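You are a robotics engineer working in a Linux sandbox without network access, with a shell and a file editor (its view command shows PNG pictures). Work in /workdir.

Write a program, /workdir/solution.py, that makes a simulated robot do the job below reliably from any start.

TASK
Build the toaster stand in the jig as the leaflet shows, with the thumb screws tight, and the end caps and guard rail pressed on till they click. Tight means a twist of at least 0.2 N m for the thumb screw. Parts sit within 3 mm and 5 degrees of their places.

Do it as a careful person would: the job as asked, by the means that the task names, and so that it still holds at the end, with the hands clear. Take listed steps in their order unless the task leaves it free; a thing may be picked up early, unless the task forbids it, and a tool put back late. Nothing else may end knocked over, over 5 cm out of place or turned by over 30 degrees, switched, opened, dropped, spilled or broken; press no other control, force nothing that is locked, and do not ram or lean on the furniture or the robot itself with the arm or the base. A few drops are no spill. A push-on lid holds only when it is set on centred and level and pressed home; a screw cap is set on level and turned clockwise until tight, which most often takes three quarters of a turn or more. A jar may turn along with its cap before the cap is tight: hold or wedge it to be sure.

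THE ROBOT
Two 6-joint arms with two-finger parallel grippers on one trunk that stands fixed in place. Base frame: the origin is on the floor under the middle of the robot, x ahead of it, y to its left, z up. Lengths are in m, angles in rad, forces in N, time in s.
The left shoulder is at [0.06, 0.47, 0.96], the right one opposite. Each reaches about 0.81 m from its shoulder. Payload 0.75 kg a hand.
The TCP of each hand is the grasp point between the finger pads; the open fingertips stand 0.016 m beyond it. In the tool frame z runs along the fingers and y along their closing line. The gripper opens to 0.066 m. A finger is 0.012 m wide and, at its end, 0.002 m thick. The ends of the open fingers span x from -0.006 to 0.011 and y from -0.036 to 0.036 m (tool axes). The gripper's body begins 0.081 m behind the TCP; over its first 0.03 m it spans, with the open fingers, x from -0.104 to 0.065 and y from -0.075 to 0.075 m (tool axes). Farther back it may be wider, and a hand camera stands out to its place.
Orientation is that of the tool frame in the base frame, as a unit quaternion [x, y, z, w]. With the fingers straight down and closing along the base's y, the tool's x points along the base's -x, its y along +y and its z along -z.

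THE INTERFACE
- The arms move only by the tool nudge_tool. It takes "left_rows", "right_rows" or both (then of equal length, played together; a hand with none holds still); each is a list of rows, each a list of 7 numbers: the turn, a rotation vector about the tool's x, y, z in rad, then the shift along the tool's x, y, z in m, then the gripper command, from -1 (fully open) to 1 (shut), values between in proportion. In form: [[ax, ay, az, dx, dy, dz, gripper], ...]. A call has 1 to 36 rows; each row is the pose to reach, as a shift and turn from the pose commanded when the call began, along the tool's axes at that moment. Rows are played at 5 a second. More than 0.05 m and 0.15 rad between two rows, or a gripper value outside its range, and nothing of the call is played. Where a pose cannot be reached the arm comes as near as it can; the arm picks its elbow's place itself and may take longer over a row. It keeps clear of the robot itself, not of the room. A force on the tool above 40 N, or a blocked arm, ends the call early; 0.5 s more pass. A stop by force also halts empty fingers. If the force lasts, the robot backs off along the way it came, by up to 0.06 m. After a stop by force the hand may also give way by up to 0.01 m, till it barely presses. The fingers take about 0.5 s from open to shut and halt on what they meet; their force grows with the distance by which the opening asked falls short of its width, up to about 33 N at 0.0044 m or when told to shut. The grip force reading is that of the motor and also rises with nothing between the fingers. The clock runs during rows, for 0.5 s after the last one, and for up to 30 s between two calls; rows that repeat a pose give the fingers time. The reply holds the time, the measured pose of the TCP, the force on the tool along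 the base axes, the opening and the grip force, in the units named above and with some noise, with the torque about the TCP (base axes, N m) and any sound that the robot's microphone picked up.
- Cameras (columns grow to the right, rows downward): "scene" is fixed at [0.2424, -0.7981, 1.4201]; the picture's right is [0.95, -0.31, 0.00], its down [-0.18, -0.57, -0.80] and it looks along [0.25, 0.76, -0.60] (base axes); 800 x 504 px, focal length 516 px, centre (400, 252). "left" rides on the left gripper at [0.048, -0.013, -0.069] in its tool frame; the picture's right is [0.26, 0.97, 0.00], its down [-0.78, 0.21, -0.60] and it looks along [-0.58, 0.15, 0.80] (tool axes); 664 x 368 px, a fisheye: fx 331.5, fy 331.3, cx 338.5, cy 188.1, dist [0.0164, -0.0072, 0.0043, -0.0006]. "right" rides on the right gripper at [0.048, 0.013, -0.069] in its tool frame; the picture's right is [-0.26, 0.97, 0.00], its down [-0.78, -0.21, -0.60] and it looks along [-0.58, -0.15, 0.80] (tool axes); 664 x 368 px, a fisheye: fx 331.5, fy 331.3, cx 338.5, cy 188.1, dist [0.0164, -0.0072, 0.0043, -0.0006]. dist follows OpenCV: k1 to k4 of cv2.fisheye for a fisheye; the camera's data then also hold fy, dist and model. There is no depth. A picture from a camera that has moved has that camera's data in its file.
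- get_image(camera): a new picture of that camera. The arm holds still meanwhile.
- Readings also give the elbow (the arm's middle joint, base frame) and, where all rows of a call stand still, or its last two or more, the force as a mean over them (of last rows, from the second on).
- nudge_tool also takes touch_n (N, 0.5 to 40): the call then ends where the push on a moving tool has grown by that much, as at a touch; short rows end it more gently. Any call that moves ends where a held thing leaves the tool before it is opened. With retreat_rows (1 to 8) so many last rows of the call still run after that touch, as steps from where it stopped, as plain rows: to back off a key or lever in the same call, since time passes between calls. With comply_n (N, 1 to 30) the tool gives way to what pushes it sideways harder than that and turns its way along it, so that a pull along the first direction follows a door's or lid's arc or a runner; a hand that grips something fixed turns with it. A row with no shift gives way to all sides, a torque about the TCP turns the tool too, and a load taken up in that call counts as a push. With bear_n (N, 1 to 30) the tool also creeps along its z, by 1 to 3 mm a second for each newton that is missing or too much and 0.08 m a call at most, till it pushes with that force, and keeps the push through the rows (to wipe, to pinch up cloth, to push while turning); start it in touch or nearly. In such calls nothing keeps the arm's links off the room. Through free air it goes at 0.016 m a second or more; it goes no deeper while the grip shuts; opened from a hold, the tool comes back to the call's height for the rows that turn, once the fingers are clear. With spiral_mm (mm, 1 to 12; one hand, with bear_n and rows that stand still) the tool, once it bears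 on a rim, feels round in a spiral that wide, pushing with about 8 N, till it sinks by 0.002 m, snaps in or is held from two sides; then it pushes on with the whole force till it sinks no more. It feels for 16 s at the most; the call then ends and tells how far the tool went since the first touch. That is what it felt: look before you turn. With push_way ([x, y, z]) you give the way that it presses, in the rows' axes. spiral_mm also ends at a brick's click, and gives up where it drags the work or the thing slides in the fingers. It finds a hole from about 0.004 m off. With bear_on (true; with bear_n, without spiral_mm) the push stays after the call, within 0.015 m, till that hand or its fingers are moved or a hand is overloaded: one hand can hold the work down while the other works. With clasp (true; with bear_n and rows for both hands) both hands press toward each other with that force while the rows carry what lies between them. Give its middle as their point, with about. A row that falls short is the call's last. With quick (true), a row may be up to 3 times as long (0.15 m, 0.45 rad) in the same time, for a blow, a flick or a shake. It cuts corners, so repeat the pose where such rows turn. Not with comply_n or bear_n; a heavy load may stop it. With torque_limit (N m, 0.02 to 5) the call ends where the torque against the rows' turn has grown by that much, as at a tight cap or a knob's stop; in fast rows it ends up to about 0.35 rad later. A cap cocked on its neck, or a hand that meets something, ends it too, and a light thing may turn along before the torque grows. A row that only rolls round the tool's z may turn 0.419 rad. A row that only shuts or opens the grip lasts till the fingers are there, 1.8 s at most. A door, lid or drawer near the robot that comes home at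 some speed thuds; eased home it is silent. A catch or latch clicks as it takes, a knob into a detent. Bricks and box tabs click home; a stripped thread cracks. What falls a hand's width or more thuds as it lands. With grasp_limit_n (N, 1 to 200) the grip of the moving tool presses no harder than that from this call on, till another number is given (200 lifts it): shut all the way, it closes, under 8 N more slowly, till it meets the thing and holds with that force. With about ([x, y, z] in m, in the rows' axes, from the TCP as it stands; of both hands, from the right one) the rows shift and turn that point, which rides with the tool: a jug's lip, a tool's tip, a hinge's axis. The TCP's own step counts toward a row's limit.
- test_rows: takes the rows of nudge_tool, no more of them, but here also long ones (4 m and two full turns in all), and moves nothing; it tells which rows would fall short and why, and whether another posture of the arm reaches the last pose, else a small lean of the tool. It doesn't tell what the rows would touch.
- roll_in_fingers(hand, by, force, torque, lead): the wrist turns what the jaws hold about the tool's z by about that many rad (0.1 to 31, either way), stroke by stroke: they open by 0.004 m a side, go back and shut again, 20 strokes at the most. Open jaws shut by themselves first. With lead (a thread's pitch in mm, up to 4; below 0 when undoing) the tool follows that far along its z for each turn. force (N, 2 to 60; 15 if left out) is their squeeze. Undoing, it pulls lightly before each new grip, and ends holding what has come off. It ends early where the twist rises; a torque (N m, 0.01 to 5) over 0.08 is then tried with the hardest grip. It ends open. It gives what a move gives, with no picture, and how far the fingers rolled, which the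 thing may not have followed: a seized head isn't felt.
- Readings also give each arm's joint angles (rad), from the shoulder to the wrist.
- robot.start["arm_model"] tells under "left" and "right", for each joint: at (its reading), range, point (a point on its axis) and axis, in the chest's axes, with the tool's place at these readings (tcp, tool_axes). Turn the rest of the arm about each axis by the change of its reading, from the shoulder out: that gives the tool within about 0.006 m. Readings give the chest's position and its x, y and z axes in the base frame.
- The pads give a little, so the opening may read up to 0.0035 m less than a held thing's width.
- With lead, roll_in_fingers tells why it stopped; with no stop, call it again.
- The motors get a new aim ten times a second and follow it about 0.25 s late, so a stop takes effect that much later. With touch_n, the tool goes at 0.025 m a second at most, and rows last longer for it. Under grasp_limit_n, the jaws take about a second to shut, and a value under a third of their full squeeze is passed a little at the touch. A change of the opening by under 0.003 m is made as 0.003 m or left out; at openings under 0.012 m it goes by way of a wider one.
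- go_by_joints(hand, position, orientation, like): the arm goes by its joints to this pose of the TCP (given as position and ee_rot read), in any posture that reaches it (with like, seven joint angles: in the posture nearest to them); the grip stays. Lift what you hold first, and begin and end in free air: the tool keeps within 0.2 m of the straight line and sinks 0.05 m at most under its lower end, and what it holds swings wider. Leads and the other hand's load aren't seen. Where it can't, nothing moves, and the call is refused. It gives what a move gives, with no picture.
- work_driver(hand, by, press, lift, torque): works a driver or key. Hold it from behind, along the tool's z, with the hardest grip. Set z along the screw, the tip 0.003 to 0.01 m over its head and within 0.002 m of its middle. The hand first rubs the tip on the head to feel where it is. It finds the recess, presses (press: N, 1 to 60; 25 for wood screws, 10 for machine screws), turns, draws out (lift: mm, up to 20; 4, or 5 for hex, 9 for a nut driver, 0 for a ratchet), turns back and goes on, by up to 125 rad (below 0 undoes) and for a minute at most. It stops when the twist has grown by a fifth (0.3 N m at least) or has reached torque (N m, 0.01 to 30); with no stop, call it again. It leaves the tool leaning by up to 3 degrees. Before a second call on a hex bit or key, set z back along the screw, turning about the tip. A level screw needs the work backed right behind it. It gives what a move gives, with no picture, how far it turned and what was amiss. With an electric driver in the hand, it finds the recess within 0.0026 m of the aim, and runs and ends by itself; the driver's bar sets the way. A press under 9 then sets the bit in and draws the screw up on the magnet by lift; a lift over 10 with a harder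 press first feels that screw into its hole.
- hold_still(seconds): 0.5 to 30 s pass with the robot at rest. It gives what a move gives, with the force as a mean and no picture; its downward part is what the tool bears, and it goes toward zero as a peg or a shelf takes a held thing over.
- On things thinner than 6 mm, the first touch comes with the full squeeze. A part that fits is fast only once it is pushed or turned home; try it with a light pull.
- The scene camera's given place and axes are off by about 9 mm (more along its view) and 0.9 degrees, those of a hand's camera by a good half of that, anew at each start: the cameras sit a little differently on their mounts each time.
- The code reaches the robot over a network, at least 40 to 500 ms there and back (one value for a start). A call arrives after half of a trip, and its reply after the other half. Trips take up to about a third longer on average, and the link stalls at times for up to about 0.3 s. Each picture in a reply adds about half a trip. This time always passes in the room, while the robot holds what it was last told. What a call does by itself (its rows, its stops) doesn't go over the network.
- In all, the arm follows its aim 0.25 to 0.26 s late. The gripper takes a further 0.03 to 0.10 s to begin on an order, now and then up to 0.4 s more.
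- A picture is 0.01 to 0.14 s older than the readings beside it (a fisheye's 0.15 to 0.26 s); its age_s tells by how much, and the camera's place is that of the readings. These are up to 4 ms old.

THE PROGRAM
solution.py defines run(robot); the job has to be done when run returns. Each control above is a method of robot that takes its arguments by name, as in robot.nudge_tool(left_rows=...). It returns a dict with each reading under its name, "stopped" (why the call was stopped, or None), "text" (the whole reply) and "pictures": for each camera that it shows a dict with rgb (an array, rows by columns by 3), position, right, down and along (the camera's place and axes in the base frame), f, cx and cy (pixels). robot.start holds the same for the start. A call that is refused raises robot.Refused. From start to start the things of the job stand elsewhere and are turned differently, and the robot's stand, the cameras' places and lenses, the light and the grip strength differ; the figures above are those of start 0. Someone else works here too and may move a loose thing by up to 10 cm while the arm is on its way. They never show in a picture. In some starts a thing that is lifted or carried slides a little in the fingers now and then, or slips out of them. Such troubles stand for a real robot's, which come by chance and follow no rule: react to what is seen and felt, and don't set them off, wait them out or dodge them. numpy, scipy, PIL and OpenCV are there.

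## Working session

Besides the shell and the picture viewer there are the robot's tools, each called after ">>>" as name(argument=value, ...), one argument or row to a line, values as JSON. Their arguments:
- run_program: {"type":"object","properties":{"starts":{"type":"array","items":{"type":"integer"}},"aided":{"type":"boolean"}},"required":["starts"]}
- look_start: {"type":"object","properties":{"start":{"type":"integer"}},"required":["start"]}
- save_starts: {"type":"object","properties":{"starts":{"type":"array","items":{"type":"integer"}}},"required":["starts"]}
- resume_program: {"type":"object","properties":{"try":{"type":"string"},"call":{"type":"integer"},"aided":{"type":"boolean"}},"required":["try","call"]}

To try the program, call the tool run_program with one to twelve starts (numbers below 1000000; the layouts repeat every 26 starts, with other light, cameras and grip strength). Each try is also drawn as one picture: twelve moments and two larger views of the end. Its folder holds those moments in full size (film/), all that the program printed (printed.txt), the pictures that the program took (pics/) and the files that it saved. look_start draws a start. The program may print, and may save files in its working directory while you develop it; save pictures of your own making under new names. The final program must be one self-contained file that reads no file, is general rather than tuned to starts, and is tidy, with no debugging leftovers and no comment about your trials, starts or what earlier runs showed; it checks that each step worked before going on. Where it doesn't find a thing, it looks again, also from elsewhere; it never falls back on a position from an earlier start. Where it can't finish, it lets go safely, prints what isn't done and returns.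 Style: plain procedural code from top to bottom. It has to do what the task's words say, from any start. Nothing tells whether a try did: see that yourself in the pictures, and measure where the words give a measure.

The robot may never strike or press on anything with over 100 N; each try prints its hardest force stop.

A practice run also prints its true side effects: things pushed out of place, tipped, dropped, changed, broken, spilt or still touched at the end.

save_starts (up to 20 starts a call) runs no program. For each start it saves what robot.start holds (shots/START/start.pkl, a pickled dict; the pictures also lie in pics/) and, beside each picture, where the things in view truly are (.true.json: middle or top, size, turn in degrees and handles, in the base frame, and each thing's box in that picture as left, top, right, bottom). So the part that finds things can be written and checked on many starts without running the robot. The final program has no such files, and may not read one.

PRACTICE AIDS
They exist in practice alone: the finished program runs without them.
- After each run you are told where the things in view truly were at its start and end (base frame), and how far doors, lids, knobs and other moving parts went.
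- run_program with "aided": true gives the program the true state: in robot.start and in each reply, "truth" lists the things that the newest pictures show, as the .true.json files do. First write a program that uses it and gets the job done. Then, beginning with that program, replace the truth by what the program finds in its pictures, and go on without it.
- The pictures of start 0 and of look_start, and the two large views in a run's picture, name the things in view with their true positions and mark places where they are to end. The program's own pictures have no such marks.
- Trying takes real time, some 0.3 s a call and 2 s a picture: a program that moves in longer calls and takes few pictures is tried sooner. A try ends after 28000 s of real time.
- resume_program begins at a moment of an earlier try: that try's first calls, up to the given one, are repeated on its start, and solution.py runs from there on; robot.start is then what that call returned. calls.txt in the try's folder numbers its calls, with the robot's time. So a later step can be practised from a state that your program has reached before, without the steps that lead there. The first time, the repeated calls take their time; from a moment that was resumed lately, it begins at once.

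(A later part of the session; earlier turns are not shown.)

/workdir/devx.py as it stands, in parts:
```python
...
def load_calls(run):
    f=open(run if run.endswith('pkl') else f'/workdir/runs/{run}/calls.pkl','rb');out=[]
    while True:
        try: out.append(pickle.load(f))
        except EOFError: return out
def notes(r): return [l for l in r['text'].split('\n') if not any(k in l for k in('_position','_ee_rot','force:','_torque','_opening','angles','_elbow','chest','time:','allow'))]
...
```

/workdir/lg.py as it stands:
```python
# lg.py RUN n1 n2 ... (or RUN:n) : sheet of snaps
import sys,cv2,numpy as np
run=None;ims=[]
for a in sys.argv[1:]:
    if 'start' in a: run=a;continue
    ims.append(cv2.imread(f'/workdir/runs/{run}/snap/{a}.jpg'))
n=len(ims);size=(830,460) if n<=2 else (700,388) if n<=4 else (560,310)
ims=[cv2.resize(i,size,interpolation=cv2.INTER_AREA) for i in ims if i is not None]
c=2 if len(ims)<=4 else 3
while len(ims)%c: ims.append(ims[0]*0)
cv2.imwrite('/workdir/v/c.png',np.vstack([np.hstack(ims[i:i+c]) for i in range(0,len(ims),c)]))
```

```bash
cd /workdir; cat src/f_plan.py src/k_seats.py
```

```text
# ---------------------------------------------------------------- keeping clear

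FAR, HEAVY = 0.04, 0.15
HOLDING_TORQUES = np.array([0.5, 0.2, 0.4])


def finger_balls():
    """Balls (x, y, z, radius) that fill the finger on the side of +y, with its tip at y = 0."""
    balls, z = [], 15.0
    while z > -78:
        back, front, inner, outer = (np.interp(-z, (-16, 37, 50, 81), values) for values in (
            (-1.5, -18.6, -23, -25), (9.4, 19.8, 29.5, 24), (0, 5.3, 6, 6), (2.1, 24, 28, 34)))
        r = (outer - inner) / 2
        balls += [(x, inner + r, z, r) for x in np.linspace(back + r, front - r, 4 if z > 5 else 3)]
        z -= max(3, 1.3 * r)
    return np.array(balls) * MM


def body_balls(sign):
    balls = [(x, y, -96, 16) for x in (-15, 15) for y in np.linspace(-60, 60, 7)]
    balls += [(x, y, z, 17) for x in (-89, -68) for y in (-8, 8) for z in (-101, -120)]
    balls += [(-45, 0, -120, 24), (0, 0, -135, 38), (0, 0, -170, 38), (0, 0, -205, 42)]
    balls += [(54, 14 * sign, -77, 17), (40, 14 * sign, -95, 14)]
    return np.array(balls, float) * MM


FINGER_BALLS = finger_balls()


def hand_balls(arm, opening):
    finger = FINGER_BALLS + (0, opening / 2, 0, 0)
    return np.vstack([finger, finger * (1, -1, 1, 1), body_balls(arm.sign)])


def placed_balls(T, balls):
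    centres = balls[:, :3] @ np.swapaxes(T[..., :3, :3], -1, -2) + T[..., None, :3, 3]
    return np.concatenate([centres, np.broadcast_to(balls[:, 3:], centres.shape[:-1] + (1,))], -1)


def link_balls(links):
    share = np.linspace(0, 0.85, 6)[:, None]
    fore = links.elbow[..., None, :] + share * (links.wrist - links.elbow)[..., None, :]
    return np.concatenate([fore, np.full(fore.shape[:-1] + (1,), 0.042)], -1)


def gaps_to(balls, placed):
    """Distance of each ball from the nearest of some placed shapes, up to FAR."""
    centres, radii = np.ascontiguousarray(balls[:, :3].T, np.float32), balls[:, 3].astype(np.float32)
    gaps = np.full(len(balls), FAR, np.float32)
    if not len(balls):
        return gaps
    low, high = centres.min(1) - radii.max() - FAR, centres.max(1) + radii.max() + FAR
    for form, T in placed:
        middle, half = carry(T, (form.low + form.high) / 2), (form.high - form.low) / 2
        if (np.abs(middle - (low + high) / 2) > (high - low) / 2 + np.abs(T[:3, :3]) @ half).any():
            continue
        local = T[:3, :3].T.astype(np.float32) @ (centres - T[:3, 3:].astype(np.float32))
        x, y, z = (np.abs(local[k] - float(form.low[k] + half[k])) - float(half[k]) for k in range(3))
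        near = np.nonzero(np.maximum(np.maximum(x, y), z) < radii + gaps)[0]
        if len(near):
            rounding = form.boxes[:, 6:]
            x, y, z = (np.abs(local[k, near] - form.boxes[:, k, None]) - form.boxes[:, 3 + k, None] for k in range(3))
            flat = box_gap(x + rounding, y + rounding) - rounding
            gaps[near] = np.minimum(gaps[near], box_gap(flat, z).min(0) - radii[near])
    return gaps


def box_gap(a, b):
    """Distance from a corner, given the distances beyond its two sides."""
    return np.sqrt(np.maximum(a, 0) ** 2 + np.maximum(b, 0) ** 2) + np.minimum(np.maximum(a, b), 0)


def gap_to(balls, form, T):
    return gaps_to(balls, [(form, T)])


def room_gap(balls, placed):
    """For each set of balls, its least distance from the table and some placed shapes."""
    flat = balls.reshape(-1, 4)
    return np.minimum(flat[:, 2] - flat[:, 3] - TABLE, gaps_to(flat, placed)).reshape(balls.shape[:-1]).min(-1)


def ball_gap(balls, others):
    """For each set of balls, its least distance from some other balls."""
    flat = balls.reshape(-1, 4)
    gaps = np.full(len(flat), FAR)
    low, high = (others[:, :3] - others[:, 3:]).min(0) - FAR, (others[:, :3] + others[:, 3:]).max(0) + FAR
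    near = ((flat[:, :3] + flat[:, 3:] > low) & (flat[:, :3] - flat[:, 3:] < high)).all(1)
    if near.any():
        gaps[near] = (cdist(flat[near, :3], others[:, :3]) - others[:, 3]).min(1) - flat[near, 3]
    return np.minimum(gaps.reshape(balls.shape[:-1]).min(-1), FAR)


def obstacles(skip=(), walls=True):
    placed = [(thing.form, place(thing)) for thing in world.things if not any(thing is other for other in skip)]
    return placed + world.walls + [(FORMS["stand"], np.eye(4))] if walls else placed


def arm_balls(arm, links, opening):
    return np.concatenate([placed_balls(links.tool, hand_balls(arm, opening)), link_balls(links)], -2)


def gap_between(arm, q):
    """For one or many sets of joint angles, how near the arm comes to the other one."""
    other = other_arm(arm)
    return ball_gap(arm_balls(arm, true_links(arm, q), 0.05), arm_balls(other, true_links(other), 0.05))


def arm_gap(arm, q, opening=None):
    """For one or many sets of joint angles, how near the arm and its load come to anything."""
    links, other = true_links(arm, q), other_arm(arm)
    balls = arm_balls(arm, links, arm.opening if opening is None else opening)
    if arm.held:
        balls = np.concatenate([balls, placed_balls(links.tool @ arm.held.pose, arm.held.form.balls)], -2)
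    gap = room_gap(balls, obstacles([arm.held]))
    others = arm_balls(other, true_links(other), other.opening) + (0, 0, 0, 0.008)
    gap = np.minimum(gap, ball_gap(balls, np.vstack([others[:2 * len(FINGER_BALLS):5], others[2 * len(FINGER_BALLS):]])))
    return np.minimum(gap, links.tool[..., 0, 3] - 0.18)


def weight_cost(thing, poses, grips):
    """How near the thing's weight comes to twisting it out of each grip."""
    lever = (inverse(grips) @ np.append(thing.form.centre, 1))[..., :3]
    torques = 9.81 * thing.mass * np.cross(lever, (poses @ grips)[..., 2, :3])
    return ((torques / HOLDING_TORQUES) ** 2).sum(-1)


def least_bend(mass):
    """With the elbow straighter than this, friction and a load together read as a force that stops the arm."""
    return 4.4 * mass - 0.6


def joint_span(a, b):
    return np.linalg.norm((a - b) * (0.6, 0.5, 0.35, 0.15, 0.2, 0.13), axis=-1)


def joint_line(a, b, pitch):
    return a + np.linspace(0, 1, int(joint_span(a, b) / pitch) + 2)[1:, None] * (b - a)


def waypoints(arm, goal, count):
    """Joint angles strewn round both ends of a way and between them, the later ones farther; a heavy load leans little."""
    share = np.clip(RANDOM.uniform(-0.7, 1.7, (count, 1)), 0, 1)
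    load = pose(carry(arm.held.pose, arm.held.form.centre)) if arm.held else np.eye(4)
    poses = true_links(arm, arm.q + share * (goal - arm.q)).tool @ load
    size = np.linspace(0.5, 1, count)[:, None] * np.maximum(RANDOM.uniform(-0.3, 1, (count, 5)), 0)
    poses[:, :3, 3] += 0.15 * size[:, :1] * RANDOM.normal(size=(count, 3)) * (1, 1, 0.5) + size[:, 1:3] @ [-0.3 * X, 0.4 * Z]
    turns = RANDOM.normal(size=(count, 3)) * (size[:, 3:] @ [(0.6, 0.6, 0), 1.3 * Z])
    if load_of(arm) > HEAVY:
        ends = true_links(arm, np.array([arm.q, goal])).tool[:, 2, :3]
        turns[:, :2] = 0.3 * turns[:, :2] + np.cross(np.einsum("nij,nj->ni", poses[:, :3, :3], unit((1 - share) * ends[0] + share * ends[1])), Z)[:, :2]
    for part in ((1, 1, 0), Z):
        poses[:, :3, :3] = Rotation.from_rotvec(turns * part).as_matrix() @ poses[:, :3, :3]
    return np.clip(readings_for(arm, poses @ inverse(load)), LOW + 0.1, HIGH - 0.1)


def shortened(corners, is_clear):
    """A way with its corners cut where there is room."""
    for attempt in range(30):
        if attempt % 10 == 0:
            for k in reversed(range(1, len(corners) - 1)):
                if is_clear(corners[k - 1], corners[k + 1]):
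                    del corners[k]
        elif attempt < 20 and len(corners) > 2:
            i, k = np.sort(RANDOM.choice(len(corners) - 1, 2, replace=False))
            a, b = (corners[n] + RANDOM.random() * (corners[n + 1] - corners[n]) for n in (i, k))
            if is_clear(a, b):
                corners[i + 1:k + 1] = [a, b]
    return corners


def burdens(arm, q):
    """How much a load twists in the grip and how much it strains the arm."""
    twist = weight_cost(arm.held, chain(arm, q, arm.shoulder).tool @ arm.held.pose, inverse(arm.held.pose))
    by_pocket = arm.held.kind == "shelf" and arm.width < 16 * MM
    return np.column_stack([twist / (0.07 if by_pocket else 0.3), (least_bend(arm.held.mass) - q[:, 2]) / 0.05])


def route(arm, goal, wanted, patience):
    """Joint angles that lead to the goal clear of everything and easy on a heavy load, or None."""
    start = arm.q
    ends = arm_gap(arm, np.array([start, goal]))
    bearable = 1 + np.maximum(burdens(arm, np.array([start, goal])).max(0), 0) if load_of(arm) > HEAVY else None

    def is_free(q):
        needed = np.minimum(ends[0] + 4 * wanted * joint_span(q, start), ends[1] + 4 * wanted * joint_span(q, goal)) - 3 * MM
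        free = arm_gap(arm, q) >= np.minimum(needed, wanted)
        return free if bearable is None else free & (burdens(arm, q) < bearable).all(1)

    def is_clear(a, b):
        line = joint_line(a, b, 0.012)
        return (len(line) < 8 or is_free(line[2::5]).all()) and is_free(line).all()

    def grow(tree, target):
        """Stretch a tree of ways toward a target as far as there is room; True if it gets there."""
        way = tree[np.argmin(joint_span(np.array([way[-1] for way in tree]), target))]
        line = joint_line(way[-1], target, 0.012)
        for part in np.array_split(line, len(line) // 8 + 1):
            free = np.cumprod(is_free(part)).sum()
            if free:
                tree.append(way + [part[free - 1]])
            if free < len(part):
                return False
        return True

    if is_clear(start, goal):
        return [goal]
    trees = [[[start]], [[goal]]]
    for targets in np.array_split(waypoints(arm, goal, patience), patience // 40):
        for target in targets[is_free(targets)]:
            for first, second in (trees, trees[::-1]):
                size = len(first)
                grow(first, target)
                if len(first) > size and grow(second, first[-1][-1]):
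                    return shortened(trees[0][-1] + trees[1][-1][-2::-1], is_clear)[1:]
    return None


# ---------------------------------------------------------------- where the parts belong

# For each kind: how deep it sinks from first touch to its seat, and the points of it that have to find their holes.
DEPTHS = {"frame": 0.036, "brace": 0.018, "shelf": 0.012, "screw": 0.012, "cap": 0.01, "rail": 0.013, "hook": 0.0165}
TIPS = {"frame": [(x * POST_X, 0, 0) for x in SIDES], "brace": [(x * 120, 0, -7.5) for x in SIDES],
        "shelf": [(0, y * FRAME_Y, 0) for y in SIDES], "screw": [(0, 0, -12)], "cap": oblong(0, 0, 8, 8, 0),
        "rail": [(x * BUSH_Y, 0, 0) for x in SIDES], "hook": oblong(0, 0, 2.7, 5.1, -16.5)}
HOOK_POINTS = np.array([(-14, 0, 7), (-13, 0, -12), (-21, 0, -42), (-31, 0, -25)]) * MM
RESTING = {"screw": 0.006, "cap": 0.001, "rail": 0.001}
TURNS = {"brace": 2, "rail": 2, "cap": 4, "screw": 24}


def tips_of(kind):
    return np.multiply(TIPS[kind], MM)


def ends_of(kind, T):
    """For each tip of a long part at a pose, some points from there upward."""
    return [tip + np.outer((0.003, 0.015, 0.03), Z) for tip in carry(T, tips_of(kind))]


def seat(kind, name, base, at, yaw=0):
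    """A place for a part on a base thing, in mm and degrees."""
    return Record(kind=kind, name=name, base=base, pose=pose(np.multiply(at, MM), turn(yaw * DEG * Z)), thing=None, pins=None,
                  turns=0, fast=False, turned=0.0, rest=RESTING.get(kind, 0.0) * ("tray" not in base.kind))


def mounted(kind):
    return [each.thing for each in world.seats if each.kind == kind and each.thing]


def seats_for(kind):
    """The places of one step of the leaflet, the farthest from the robot first."""
    jig, names = things_of("jig")[0], {-1: "right", 1: "left"}
    if kind == "frame":
        return [seat(kind, f"{names[y]} side frame", jig, (0, y * FRAME_Y, 12), 90 + 90 * y) for y in (1, -1)]
    frames = sorted(mounted("frame"), key=lambda frame: place(frame)[1, 3])
    if kind == "brace":
        seats = [seat(kind, f"{name} cross brace", jig, (x, 0, 68.5), 90) for name, x in zip(("back", "middle", "front"), BRACE_X)]
        for each, x in zip(seats, BRACE_X):
            each.pins = [(frames[0], (x, 20, 56.5)), (frames[1], (-x, 20, 56.5))]
        return seats
    if kind == "shelf":
        seats = [seat(kind, "shelf", jig, (0, 0, 182))]
        seats[0].pins = [(frame, (0, 0, 170)) for frame in frames]
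        return seats
    corners = [(x, y, f"{row} {names[y]}") for x, row in ((1, "back"), (-1, "front")) for y in SIDES]
    if kind == "cap":
        return [seat(kind, name + " end cap", frames[y > 0], (-y * x * POST_X, 0, 195)) for x, y, name in corners]
    shelf = mounted("shelf")[0]
    if kind == "screw":
        return [seat(kind, name + " thumb screw", shelf, (x * SCREW_X, y * FRAME_Y, 4)) for x, y, name in corners]
    if kind == "rail":
        return [seat(kind, "guard rail", shelf, (BUSH_X, 0, 4), 90)]
    return [seat(kind, f"hook {k + 3}", shelf, (POCKET_X, k * POCKET_PITCH, 18)) for k in range(-2, 3)]


def goal_of(seat, turns=0):
    """The pose of a part in its seat; a part that spans the frames goes by where their pins truly are."""
    T = place(seat.base) @ seat.pose
    if seat.pins:
        a, b = (carry(place(frame), np.multiply(point, MM)) for frame, point in seat.pins)
        T = turned(pose((a + b) / 2, T[:3, :3]), np.cross(place(seat.base)[:3, 1], unit(b - a)))
    return T @ pose(R=turn(2 * np.pi * turns / TURNS.get(seat.kind, 1) * Z))


def ways_into(seats, cost=0.0):
    return [Record(pose=goal_of(seat, turns), seat=seat, turns=turns, cost=cost)
            for seat in seats for turns in range(TURNS.get(seat.kind, 1))]


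def lodgings_for(thing, seats):
    """Other free places in which a part can be left standing, to be taken anew."""
    kind = thing.kind
    if thing.lodged or kind not in ("brace", *SMALL):
        return []
    places = [each for each in world.seats if each.kind == kind and not any(each is wanted for wanted in seats)]
    if kind in ("screw", "hook"):
        places += [seat(kind, "place in the tray", tray, at) for tray in things_of("small tray") for at in TRAY_PLACES[kind][2]]
    others = [(other.form, place(other)) for other in world.things if other.kind in (kind, *SMALL) and other is not thing]
    return ways_into([each for each in places if gaps_to(placed_balls(goal_of(each), thing.form.balls), others).min() > 5 * MM], 0.5)


def plan_for(thing, seats, shunned=()):
    if thing.kind == "screw" and not in_hand(thing):
        thing.pose = thing.pose @ pose(R=turn(np.arctan2(-place(thing)[2, 0], place(thing)[2, 1]) * Z))
    goals = ways_into(seats) or stations_for(thing)
    plan = goals and plan_move(thing, goals, lodgings_for(thing, seats), shunned)
    if not plan and thing.kind == "shelf" and world.boldness > 1 and not in_hand(thing):
        return drawing_plan(thing, [place(thing), drawn_forth(place(thing))])
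    return plan
```

```bash
cd /workdir; cat > t60.py <<'E'
import sys
exec(open('/workdir/final.py').read());exec(open('/workdir/devx.py').read())
C=load_calls(sys.argv[1]);a,b=int(sys.argv[2]),int(sys.argv[3]);h=sys.argv[4]
for i in range(a,b+1):
    k,kw,r=C[i]
    if k=='get_image' or h+'_rows' not in kw: continue
    print(i,len(kw[h+'_rows']),'p',np.round(np.array(r[h+'_position'])*1000,1),'F',r[h+'_force'],'T',r[h+'_wrist_torque'],'q',np.round(np.delete(r[h+'_joint angles'],2),2),'op %.1f'%(r[h+'_opening']*1000),'last',np.round(np.array(kw[h+'_rows'][-1][:6])*[57,57,57,1e3,1e3,1e3],1), notes(r)[1:3] if '-n' in sys.argv else '')
E
python t60.py 038_start121 331 346 right; python t60.py 038_start137 279 294 right;  python t60.py 038_start124 280 330 right | tail -12
```

```text
331 36 p [ 512.4 -204.3  980.6] F [-0.1, 2.4, -0.7] T [-0.07, 0.35, -0.3] q [ 0.81  0.39  2.03 -2.16  1.07  1.  ] op 13.0 last [ 70.2  26.2  26.2 249.  -65.9  42.2] 
332 6 p [ 514.1 -204.   955.2] F [0.0, 3.4, 2.1] T [-0.47, 0.21, -0.5] q [ 0.78  0.43  2.07 -2.3   1.04  1.08] op 13.3 last [-2.2 -3.8  0.1  3.9 29.4  2.2] 
339 5 p [ 513.9 -204.2  956.3] F [4.3, 7.6, -1.8] T [-0.67, -0.03, -0.36] q [ 0.73  0.38  2.12 -2.43  0.94  1.18] op 13.3 last [-2.6 -5.   3.   3.5 -2.2 -0.6] 
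340 6 p [ 514.7 -205.4  948.8] F [-0.2, 1.8, 13.3] T [-0.95, 0.29, -0.13] q [ 0.73  0.4   2.12 -2.44  0.94  1.18] op 14.0 last [-2.5  0.9  0.   5.6 25.   1.2] 
341 6 p [ 514.8 -208.4  945.5] F [1.3, 1.8, 15.6] T [-1.06, 0.78, 0.28] q [ 0.73  0.4   2.12 -2.42  0.94  1.18] op 14.8 last [-1.   0.6  1.3  3.5  5.9 -0.4] 
342 5 p [ 514.2 -209.7  945.7] F [-0.9, -0.8, 20.1] T [-1.15, 0.8, 0.37] q [ 0.73  0.39  2.12 -2.42  0.94  1.19] op 15.1 last [-0.6  0.2  1.   1.6  4.  -0.3] 
343 5 p [ 514.2 -208.7  945.5] F [-3.3, -1.5, 21.9] T [-1.19, 0.8, 0.22] q [ 0.72  0.39  2.12 -2.43  0.94  1.21] op 15.3 last [-0.5  0.1  0.6  0.9  4.1  0.1] 
344 4 p [ 514.8 -206.1  945.5] F [-4.3, -4.2, 31.2] T [-1.33, 0.66, 0.23] q [ 0.73  0.41  2.12 -2.43  0.97  1.22] op 15.6 last [-0.6  0.4  0.3  1.9 13.9  1.2] 
345 25 p [ 515.5 -204.4  945.3] F [-7.0, -6.0, 28.3] T [-1.22, 0.78, 0.38] q [ 0.73  0.41  2.11 -2.43  0.96  1.25] op 16.4 last [ 0.3 -0.4  0.1 -4.2 -4.2  1.2] 
346 25 p [ 516.9 -206.7  945.5] F [-8.8, -4.9, 26.9] T [-1.03, -0.07, -0.38] q [ 0.73  0.41  2.11 -2.43  0.96  1.24] op 16.4 last [-0.1  0.  -0.1  0.1  1.6  0.1] 
279 36 p [ 475.  -152.   959.5] F [-0.2, 1.7, 4.8] T [0.35, 0.53, 0.0] q [ 1.03  0.57  1.7  -1.62  1.32  0.61] op 12.8 last [ 51.2  51.4  49.8 254.3 -48.9 137.6] 
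286 5 p [ 477.8 -151.7  956.6] F [-7.8, -10.3, 8.9] T [0.23, -0.13, 0.2] q [ 1.03  0.64  1.6  -1.56  1.4   0.57] op 12.8 last [-1.1  5.3 -0.2 -3.9 11.3  0.9] 
287 6 p [ 478.1 -151.   953.5] F [-0.3, 1.0, 13.4] T [0.45, -0.08, -0.1] q [ 1.03  0.64  1.61 -1.56  1.39  0.6 ] op 12.6 last [-1.3 -0.3 -1.3  0.9 13.1 -0.3] 
288 6 p [ 477.2 -151.5  951.5] F [-2.3, -3.5, 17.9] T [0.99, 0.2, 0.2] q [ 1.03  0.64  1.61 -1.55  1.39  0.61] op 12.6 last [-0.9  0.3 -1.6  1.   7.9 -0.4] 
289 6 p [ 475.9 -151.8  949.3] F [-1.5, -5.0, 20.7] T [1.35, 0.34, 0.21] q [ 1.04  0.64  1.61 -1.54  1.39  0.61] op 13.0 last [-0.6  0.2 -2.   0.6  6.7 -0.2] 
290 6 p [ 475.6 -151.8  948.6] F [-0.7, -3.2, 24.7] T [1.87, 0.7, 0.21] q [ 1.04  0.64  1.61 -1.53  1.39  0.61] op 13.2 last [-0.3  0.  -2.1  0.3  5.3  0.4] 
291 4 p [ 475.9 -151.9  948.5] F [-3.8, -3.2, 34.9] T [1.8, 0.94, -0.16] q [ 1.04  0.64  1.61 -1.54  1.39  0.61] op 13.7 last [-0.3  0.3 -2.1  0.6 14.8  3.4] 
292 25 p [ 476.5 -151.8  948.6] F [-9.5, -15.2, 30.5] T [1.58, 0.36, 0.57] q [ 1.04  0.65  1.61 -1.55  1.39  0.6 ] op 13.9 last [ 0.2 -0.3  0.8 -2.9 -7.3 -2.3] 
293 25 p [ 476.5 -151.5  949.1] F [-1.0, 0.3, 2.2] T [0.76, 0.46, 0.0] q [ 1.04  0.65  1.6  -1.54  1.39  0.65] op 12.6 last [-0.1  0.  -0.5 -0.3  4.1  0.4] 
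294 3 p [ 479.5 -150.6  954.1] F [-0.9, -1.5, -4.3] T [0.43, 0.53, -0.14] q [ 1.03  0.65  1.6  -1.57  1.4   0.62] op 12.2 last [  2.4  -1.    1.   -4.6 -15.4  -1. ] 
306 1 p [ 504.  -463.7  771.8] F [-7.3, -1.2, 4.4] T [0.06, 0.34, -0.01] q [0.01 0.56 1.79 0.   0.69 0.02] op 14.2 last [ 0.  0.  0. -0.  0.  0.] 
307 6 p [ 503.7 -462.8  807.3] F [0.3, 0.2, -7.9] T [-0.04, -0.27, 0.04] q [0.01 0.48 1.78 0.01 0.78 0.01] op 14.2 last [ -0.4  -1.5  -0.3  -9.4   1.6 -47.2] 
309 36 p [ 557.3 -165.   873.7] F [26.5, 14.4, -1.7] T [-0.2, 0.17, 0.04] q [ 0.5   0.92  0.74  0.15  1.44 -1.09] op 14.2 last [-13.9  -1.7 -89.6 -56.1 301.  -63.6] 
310 5 p [ 546.2 -208.6  849.3] F [21.4, 9.7, -4.0] T [-0.22, 0.17, 0.05] q [ 0.44  0.79  1.06  0.16  1.25 -1.19] op 14.2 last [ 0.2  0.2  0.5 48.6 11.4 19.1] 
319 3 p [ 544.6 -206.9  841.1] F [1.9, 0.6, 3.4] T [-0.01, 0.3, 0.03] q [ 0.44  0.79  1.09  0.16  1.22 -1.18] op 14.0 last [-1.6  1.2  0.3  2.9  5.2 26.1] 
320 5 p [ 542.2 -207.3  837.8] F [-5.6, -3.1, 1.8] T [-0.2, 0.21, 0.04] q [ 0.44  0.8   1.08  0.16  1.23 -1.19] op 14.0 last [-0.4 -0.2 -0.5 -0.9  0.6  0.6] 
321 5 p [ 544.7 -206.1  839.4] F [4.8, 1.7, 2.5] T [-0.17, 0.27, 0.03] q [ 0.44  0.8   1.08  0.16  1.23 -1.19] op 14.0 last [ 0.3 -0.1  0.  -0.6 -1.1 -1.3] 
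322 4 p [ 544.3 -206.2  831.1] F [-1.7, -0.2, 2.5] T [-0.18, 0.21, 0.03] q [ 0.44  0.81  1.08  0.16  1.22 -1.19] op 14.0 last [-0.1  0.   0.3  3.8 -1.   9.1] 
323 4 p [ 544.7 -206.1  823.1] F [3.3, 1.5, 3.1] T [-0.14, 0.2, 0.11] q [ 0.44  0.82  1.09  0.16  1.2  -1.19] op 14.0 last [ 0.   0.   0.   1.3 -0.2  7.9] 
324 4 p [ 544.6 -206.   818.7] F [-0.5, -1.0, 7.3] T [-0.29, 0.24, 0.13] q [ 0.44  0.83  1.09  0.16  1.18 -1.2 ] op 14.0 last [ 0.   0.   0.   1.2 -0.2  6.9] 
329 3 p [ 544.7 -206.   818.7] F [-5.6, -3.0, 3.2] T [-0.04, -0.28, 0.06] q [ 0.44  0.83  1.09  0.16  1.18 -1.2 ] op 14.0 last [ 0.1  0.  -0.2 -0.9 -0.3 -3.4] 
330 1 p [ 544.8 -206.   818.7] F [4.5, 2.5, -0.2] T [-0.09, 0.23, 0.0] q [ 0.44  0.83  1.09  0.16  1.18 -1.2 ] op 33.2 last [ 0.  0. -0. -0.  0. -0.] 
```

```bash
cd /workdir; cat src/b_forms.py | sed -n 1,135p
```

```text
# ---------------------------------------------------------------- the things (sizes in mm, z up)

TABLE = 0.74
SIDES = (-1, 1)
SMALL = ("cap", "screw", "hook")
POST_X, FRAME_Y = 102.5, 140
SOCKETS = np.array([(x * POST_X, y * FRAME_Y, 30) for x in SIDES for y in SIDES]) * MM
BRACE_X = (60, 0, -60)
SCREW_X = 45
BUSH_X, BUSH_Y = 77, 100
POCKET_X, POCKET_PITCH = -98.3, 50


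def wire(path, radius, tone="steel"):
    return [rod(a, b, radius, tone) for a, b in zip(path, path[1:])]


def jig_pieces():
    pieces = [box(0, 0, 125, 170, 0, 12, "steel")]
    for x in SIDES:
        for y in SIDES:
            pieces += [box(x * POST_X, y * FRAME_Y, 14, 14, 12, 48, "orange"),
                       mark(oblong(x * POST_X, y * FRAME_Y, 10.2, 10.2, 48))]
    return pieces


def frame_pieces():
    """The posts stand on z = 0 and the tabs point along y."""
    pieces = [box(x * POST_X, 0, 7.5, 7.5, 0, 205, "dark") for x in SIDES]
    pieces += [box(0, 0, 96, 7.47, low, low + 15, "dark") for low in (46, 155)]
    for x in BRACE_X:
        pieces += [box(x, 16.7, 8, 9.3, 46, 49, "dark"), rod((x, 20, 49), (x, 20, 62), 3, "steel"),
                   rod((x, 20, 62), (x, 20, 67), 3, "steel", 1)]
    pieces += [rod((0, 0, 170), (0, 0, 177), 4, "steel"), rod((0, 0, 177), (0, 0, 182), 4, "steel", 1.3)]
    return pieces + [mark(circle((x * SCREW_X, 0, 170), 3.3)) for x in SIDES]


def brace_pieces():
    return [box(0, 0, 129, 7.5, -7.5, 7.5, "dark")] + [mark(circle((x * 120, 0, 7.5), 3.5)) for x in SIDES]


def shelf_pieces():
    """The pockets are on the side of -x."""
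    pieces = [box(0, 0, 91.9, 167.9, 0.1, 4, "dark")]
    for side in SIDES:
        pieces += [box(side * 91, 0, 1, 168, 0, 18, "dark"), box(0, side * 167, 91.97, 1, 0, 18, "dark"),
                   rod((BUSH_X, side * BUSH_Y, 4), (BUSH_X, side * BUSH_Y, 17), 5.7, "steel")]
        pieces += [mark(circle((x * SCREW_X, side * FRAME_Y, 4), 3.8 if x else 4.4)) for x in (-1, 0, 1)]
    for k in range(-2, 3):
        pieces += [box(POCKET_X, k * POCKET_PITCH, 6.3, 8.5, 4, 18, "steel"),
                   mark(oblong(POCKET_X, k * POCKET_PITCH, 4.4, 6.6, 18))]
    return pieces


def screw_pieces():
    """The collar's underside is at z = 0."""
    return [rod((0, 0, 15), (0, 0, 27), 12.6, "brass"), rod((0, 0, 0), (0, 0, 15), 7, "steel"),
            rod((0, 0, -12), (0, 0, 0), 3, "steel")]


def rail_pieces():
    bend = [(88 + 12 * np.cos(a), 0, 49 + 12 * np.sin(a)) for a in np.linspace(0, np.pi / 2, 4)]
    half = [(100, 0, 0)] + bend
    return wire(half + [(-x, y, z) for x, y, z in half[::-1]], 3)


def hook_pieces():
    """The tab hangs from the origin; the wire is on the side of -x."""
    bend = [(-21 + 10 * np.cos(a), 0, -32 - 10 * np.sin(a)) for a in np.linspace(0, np.pi, 7)]
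    return [box(-5, 0, 9.6, 6.9, 0, 13, "white"), box(0, 0, 2.7, 5.1, -16.5, 0, "white"),
            *wire([(-11, 0, 0), *bend, (-31, 0, -24)], 1.5)]


def frame_tray_pieces():
    pieces = [box(0, 30.5, 150, 134.5, 0, 8.3, "wood")]
    for x in SIDES:
        pieces += [box(x * POST_X, y, 14, 14, 8.3, 28, "wood") for y in (-9, -74)]
        pieces.append(box(x * 80, 98, 4, 55, 8.3, 16.5, "wood"))
    return pieces


def shelf_tray_pieces():
    bushes = [rod((x * BUSH_Y, 143, 8.3), (x * BUSH_Y, 143, 29), 8, "wood") for x in SIDES]
    return [box(0, 28, 175, 135, 0, 8.3, "wood")] + bushes + [box(x * 90, 6.5, 5, 85, 8.3, 20.3, "wood") for x in SIDES]


def small_tray_pieces():
    pieces = [box(32, 0, 55, 175, 0, 8.3, "wood"), box(81.5, 0, 4, 125, 8.3, 58.5, "wood")]
    pieces += [box(71.2, k * POCKET_PITCH, 6.3, 8.5, 44.5, 58.5, "wood") for k in range(-2, 3)]
    return pieces + [rod((0, 153 - 46.3 * k, 8.3), (0, 153 - 46.3 * k, 22.7), 10, "wood") for k in range(4)]


def finger_pieces(side):
    """One finger in the tool's axes, with its tip at y = 0."""
    sections = [(16, -0.3, 9.4, 0, 2.1), (-37, -18.6, 19.8, 5.3, 24), (-41, -20, 26, 5.7, 26),
                (-50, -23, 29.5, 6, 28), (-81, -25, 24, 6, 34)]
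    rings = [oblong((a + b) / 2, side * (c + d) / 2, (b - a) / 2, (d - c) / 2, z) for z, a, b, c, d in sections]
    return [loft(a, b, "plain") for a, b in zip(rings, rings[1:])]


def finger_lines(side):
    """The edges of a finger that its own camera sees."""
    lines = [((9.7, 3, 13.4), (18.2, 20.6, -28)), ((8, 0.1, 16), (1.2, 0, 16)), ((-0.9, 0.2, 14.2), (-19.3, 5.1, -39)),
             ((4.1, 2.2, -5.6), (10.6, 5.4, -38.2)), ((1.8, 2.2, -5.9), (-8.9, 5.1, -36.3))]
    return [mark(np.multiply(line, (1, side, 1)), unit(X - Z), closed=False) for line in lines]


def hand_pieces():
    return [box(0, 0, 30, 75, -108, -81, "plain"), box(0, 0, 28, 32, -215, -108, "plain"),
            box(-80, 0, 24, 22, -132, -86, "plain"), box(-45, 0, 20, 22, -135, -105, "plain")]


FORMS = {
    "jig": shape(jig_pieces(), 1.5),
    "frame": shape(frame_pieces(), 1.5),
    "brace": shape(brace_pieces(), 1.5),
    "shelf": shape(shelf_pieces(), 1.5),
    "screw": shape(screw_pieces(), 0.8),
    "cap": shape([box(0, 0, 10.9, 10.9, 0, 18, "teal"), mark(oblong(0, 0, 8, 8, 0), -Z)], 0.8),
    "rail": shape(rail_pieces(), 1.5),
    "hook": shape(hook_pieces(), 0.8),
    "frame tray": shape(frame_tray_pieces(), 2),
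    "shelf tray": shape(shelf_tray_pieces(), 2),
    "small tray": shape(small_tray_pieces(), 2),
    "stand": shape([box(0, 0, 180, 600, 0, 840, "plain")] + [box(60, y * 470, 75, 75, 840, 1000, "plain") for y in SIDES]),
    "hand": shape(hand_pieces()),
    "link": shape([box(0, 0, 32, 32, -10, 300, "plain")]),
}
BRACE_HOLES = shape([mark(circle((x * 120, 0, z * 7.5), 3.5), z * Z) for x in SIDES for z in SIDES], 0.5)
FINGER_HULLS = {side: shape(finger_pieces(side)) for side in SIDES}
FINGER_LINES = {side: shape(finger_lines(side), 0.5) for side in SIDES}
```

```bash
cd /workdir; for s in 122 124 127 120; do echo == $s; awk '/CK rail/{f=1} /CK hook/{if(f)exit} f' runs/038_start$s/log.txt | grep -v -E 'find | CK ' | head -48 | cut -c1-150; done
```

```text
== 122
905 2641/158 PLAN rail 15 direct 1.28 l t75 az72 m9 [-29  -6  63] -> l t76 az-15 m9 [-29  -6  63] guard rail 0
908 2648/158 before rail 15 (0.76 151) 
909 2649/158 bring 1.11 0.51
910 2650/158 before rail 15 (0.83 158) 
911 2651/158 bring 0.46 0.14
912 2652/158 shut 3.00 of 6.00
914 2661/158 tray 0.99 42.0 0.99 
916 2670/159 tray 0.99 43.0 0.99 
917 2672/159 lifted 3.00
918 2673/159 held 0.75 98.0 [-0.0 0.0 0.0 0.0 0.0 0.0] op 3.0
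918 2674/159 view left (0.78 100) 
918 2674/159 PLAN rail 15 direct 1.10 l t75 az71 m5 [-28  -7  62] -> l t76 az-14 m9 [-28  -7  62] guard rail 0
935 2766/199 held far 0.83 562.0 [-0.0 -4.2 2.2 -0.4 2.4 3.3]
935 2766/199 held 0.78 568.0 [0.7 -1.1 0.7 0.2 0.5 1.2] op 2.7
935 2766/199 view left (0.93 92) 
935 2766/199 view right (0.79 127) 
935 2766/199 view right (0.83 135) 
935 2766/199 view right (0.89 49) 
935 2766/199 view right (0.85 69) 
935 2766/199 view right (0.89 74) 
935 2766/199 doubt 0.69
937 2791/199 view right (0.74 135) 
937 2791/199 doubt 0.53
938 2793/199 bring 0.68 -0.89
939 2795/199 sink 7.00 is 12.3 1.89 3.00
940 2810/199 wiggled 11.7
941 2825/200 wiggled 8.30
942 2828/200 sink -1.00 is 1.28 1.36 1.90
943 2832/200 sink -2.00 is 0.37 0.98 2.30
949 2852/201 where 0.76 421.0 stray 0.84 427.0 [-0.2 2.2 2.5 -4.9 -1.3 -1.8]
963 2934/239 held far 0.62 596.0 [1.7 -2.2 3.4 -1.9 0.7 0.2]
963 2934/239 held 0.52 599.0 [-2.8 1.1 1.0 0.3 1.9 -5.5] op 1.5
965 3097/355 held far 0.56 585.0 [2.9 -34.9 2.7 34.8 5.7 1.8]
965 3097/355 held 0.51 662.0 [-2.8 1.1 1.0 0.3 1.9 -5.6] op 1.5
967 3525/654 held far 0.57 735.0 [2.7 -1.3 3.0 -2.4 1.1 -2.2]
967 3525/654 held 0.49 738.0 [-2.8 1.1 1.0 0.3 1.9 -5.5] op 1.5
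== 124
1029 3162/186 PLAN rail 15 hand over 2.52 l t64 az56 m9 [30 -6 64] -> r t66 az34 m9 [-27   5  64]  0
1032 3168/187 before rail 15 (0.94 107) 
1033 3169/187 bring 0.05 0.91
1034 3170/187 before rail 15 (0.95 118) 
1035 3171/187 bring 0.57 0.35
1036 3172/187 shut 4.80 of 6.00
1038 3180/187 tray 0.92 115.0 0.92 
1040 3188/187 tray 0.83 192.0 0.83 
1041 3189/187 lifted 4.80
1042 3191/187 held 0.91 93.0 [0.0 0.1 0.0 -0.1 0.0 0.0] op 4.8
1042 3191/187 view left (0.91 94) 
1042 3192/188 PLAN rail 15 hand over 2.48 l t64 az56 m5 [30 -5 64] -> r t74 az19 m9 [-27   5  64]  0
1044 3202/188 held 0.93 95.0 [-1.4 -0.7 -0.7 -0.5 0.1 0.3] op 4.8
1044 3202/188 view left (0.95 96) 
1046 3208/189 before rail 15 (0.95 150) 
1047 3209/189 bring 1.22 -0.15
1048 3210/189 before rail 15 (0.94 167) 
1049 3212/189 bring 0.27 -0.02
1050 3213/189 shut 3.00 of 6.00
1054 3220/189 held 0.98 65.0 [-0.0 0.0 -0.0 0.1 -0.0 -0.1] op 3.0
1054 3220/189 view right (0.98 64) 
1054 3220/189 PLAN rail 15 direct 0.79 r t73 az18 m5 [-26   5  63] -> r t60 az0 m9 [-26   5  63] guard rail 0
1071 3300/215 held far 0.76 581.0 [0.3 -0.1 0.9 1.9 0.2 -3.9]
1071 3300/215 held 0.74 581.0 [-0.0 0.7 0.0 -0.0 -0.1 -0.6] op 3.0
1073 3475/311 held far 0.71 658.0 [-1.9 -2.3 -0.1 1.0 -0.7 -0.7]
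1073 3475/311 held 0.72 656.0 [-0.0 0.7 0.0 -0.1 -0.1 -0.6] op 2.8
== 127
1027 2685/202 PLAN rail 15 direct 1.37 l t75 az75 m9 [-29  -6  63] -> l t75 az-16 m9 [-29  -6  63] guard rail 0
1029 2689/202 before rail 15 (0.90 144) 
1030 2690/202 bring 1.32 -1.99
1031 2692/203 before rail 15 (0.91 150) 
1032 2692/203 bring 0.42 -0.07
1033 2693/203 shut 3.10 of 6.00
1035 2702/203 tray 0.99 46.0 0.99 
1037 2710/203 tray 0.99 45.0 0.99 
1038 2711/203 lifted 2.90
1039 2713/203 held 0.85 55.0 [-0.0 0.0 -0.0 -0.0 0.0 0.0] op 2.9
1039 2713/203 view left (0.86 54) 
1039 2713/203 PLAN rail 15 direct 1.21 l t75 az74 m5 [-29  -5  62] -> l t76 az-17 m9 [-29  -5  62] guard rail 0
1053 2774/230 held far 0.85 390.0 [0.5 -2.3 -0.0 -0.2 1.7 0.5]
1053 2774/230 held 0.85 390.0 [0.5 1.5 0.2 -0.6 0.6 -1.5] op 2.9
1053 2774/230 view left (0.99 53) 
1053 2774/230 view right (0.81 94) 
1053 2774/230 view right (0.80 65) 
1053 2774/230 view right (0.85 7) 
1053 2774/230 view right (0.83 150) 
1053 2775/230 view right (0.96 21) 
1053 2775/230 doubt 0.89
1056 2804/230 view right (0.93 56) 
1056 2804/230 doubt 0.69
1061 2821/231 view right (0.78 67) 
1062 2822/231 bring 1.57 -1.30
1063 2824/231 bring 0.65 1.30
1064 2826/231 sink 7.00 is 12.9 2.42 2.90
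1065 2840/231 wiggled 10.7
1066 2854/231 wiggled 5.98
1067 2858/231 sink -1.00 is 2.54 1.19 1.80
1068 2861/231 sink -2.00 is -0.97 0.85 1.80
1074 2880/233 where 0.59 284.0 stray 0.86 283.0 [-0.2 3.3 4.2 -6.5 0.0 -1.6]
1090 2971/270 held far 0.62 501.0 [3.6 2.8 3.1 -3.0 2.8 -3.4]
1090 2971/270 held 0.58 507.0 [-1.8 1.6 1.0 0.9 1.1 -3.9] op 1.8
1092 3140/394 held far 0.58 564.0 [5.6 -4.5 1.1 1.4 2.3 -3.8]
1092 3140/394 held 0.50 561.0 [-1.8 1.6 1.0 0.9 1.1 -3.9] op 1.8
1094 3704/777 held far 0.59 691.0 [3.8 3.3 3.4 -5.6 1.9 -3.1]
1094 3704/777 held 0.53 681.0 [-1.8 1.6 1.0 0.9 1.1 -3.9] op 1.8
== 120
1275 3809/251 PLAN rail 15 hand over 2.53 l t48 az-111 m9 [-26   4  65] -> r t19 az24 m9 [33 -4 65]  0
1278 3814/252 before rail 15 (0.86 209) 
1279 3815/252 bring 0.47 -0.62
1280 3816/252 before rail 15 (0.89 179) 
1281 3817/252 bring 0.44 -0.33
1282 3818/252 shut 4.70 of 6.00
1284 3825/252 tray 0.96 145.0 0.96 
1286 3833/252 tray 0.93 190.0 0.93 
1287 3834/252 lifted 4.70
1288 3835/252 held 0.87 70.0 [0.0 -0.0 0.0 0.4 -0.0 -0.1] op 4.7
1288 3835/253 view left (0.88 67) 
1288 3838/253 PLAN rail 15 hand over 2.30 l t47 az-111 m5 [-25   4  66] -> r t51 az135 m9 [29 -5 66]  0
1292 3849/254 held 0.90 74.0 [-0.1 -2.4 -0.1 -0.1 0.3 1.7] op 4.7
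1292 3849/254 view left (0.92 69) 
1295 3857/254 before rail 15 (0.74 134) 
1296 3858/254 bring 1.29 -1.60
1297 3859/254 before rail 15 (0.76 135) 
1298 3861/254 bring 0.73 -0.03
1299 3862/254 shut 4.50 of 6.00
1303 3869/254 held 0.88 54.0 [-0.0 0.0 -0.0 -0.0 -0.0 -0.0] op 4.5
1303 3869/254 view right (0.88 53) 
1303 3869/254 PLAN rail 15 direct 0.58 r t52 az135 m5 [29 -4 65] -> r t47 az21 m9 [29 -4 65] guard rail 0
1317 3977/285 held far 0.89 608.0 [-0.1 -3.3 0.1 3.6 0.6 -0.4]
1317 3977/285 held 0.89 610.0 [-0.3 0.0 -0.0 -0.0 -0.2 0.3] op 4.5
1317 3978/285 view right (0.98 48) 
1317 3978/285 view left (0.93 118) 
1317 3978/285 view left (0.89 123) 
1317 3978/285 view left (0.88 92) 
1317 3978/285 view left (0.92 92) 
1317 3978/285 view left (0.88 129) 
1317 3978/285 doubt 0.81
1321 4008/285 view left (0.80 99) 
1321 4008/285 doubt 0.62
1323 4010/286 view left (0.86 75) 
1324 4012/286 bring 0.51 0.20
1325 4015/286 sink 7.00 is 10.3 1.24 4.50
1326 4018/286 sink -1.00 is 7.03 4.46 3.70
1327 4031/286 wiggled 6.88
1328 4046/286 wiggled -0.96
1329 4050/286 sink -2.00 is -2.99 2.21 3.00
1335 4077/287 where 0.74 340.0 stray 0.90 370.0 [0.2 3.2 -2.7 -3.5 0.4 -1.7]
1350 4212/330 held far 0.76 646.0 [-1.6 2.5 -2.9 -3.4 -0.8 0.0]
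1350 4212/330 held 0.73 637.0 [2.9 0.5 -1.3 -0.9 -0.1 1.0] op 3.0
1352 4553/476 held far 0.69 750.0 [-4.1 2.3 -3.0 -3.2 -1.8 -2.3]
1352 4553/476 held 0.66 738.0 [2.9 0.5 -1.3 -0.9 -0.1 1.0] op 2.5
1357 5133/1002 held far 0.68 817.0 [-5.0 3.2 -3.0 -3.1 -3.4 -5.1]
1357 5133/1002 held 0.61 809.0 [2.9 0.5 -1.3 -0.9 -0.1 1.0] op 2.5
1359 5793/1633 held far 0.65 922.0 [-5.5 1.5 -3.5 -1.2 -7.1 -3.6]
```

```bash
cd /workdir; ls runs/038_start122/snap | sort -n | awk -F. '$1>=918' | tr '\n' ' '; ls runs/038_start127/snap | sort -n | awk -F. '$1>=1039' | tr '\n' ' '; ls runs/038_start124/snap | sort -n | awk -F. '$1>=1054' | tr '\n' ' ';  python lg.py 038_start122 918 935 947 949 963 965; sed -n '/^def press(/,/^def [a-z_]*(.*)/p' src/m_fasten.py | head -40
```

```text
918.jpg 935.jpg 937.jpg 947.jpg 949.jpg 963.jpg 965.jpg 967.jpg 1039.jpg 1053.jpg 1056.jpg 1061.jpg 1072.jpg 1074.jpg 1090.jpg 1092.jpg 1094.jpg 1054.jpg 1071.jpg 1073.jpg def press(arm, point, forces):
    """Bear down on a point harder and harder till it clicks; the aims allow for the give of the joints."""
    q, clicks, height = arm.q, world.clicks, arm.pose[2, 3]
    give = SOFTNESS * torques_from(true_links(arm), Z, point)
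    for force in forces:
        aim = np.clip(aims_for(arm, q[None])[0] - force * give, LOW - 0.1, HIGH)
        reply = play(arm, np.linspace(arm.aim, aim, 4)[[1, 2, 3, 3]], free=False)
        rd(arm, "press %d sunk %.1f" % (force, (height - arm.pose[2, 3]) / MM))  #D
        if world.clicks > clicks or reply["stopped"] or arm.pose[2, 3] < height - 7 * MM:
            break
    follow(arm, [arm.q, arm.q], free=False)
    unsettle_stand()
    return world.clicks > clicks


def press_on_top(seat):
```

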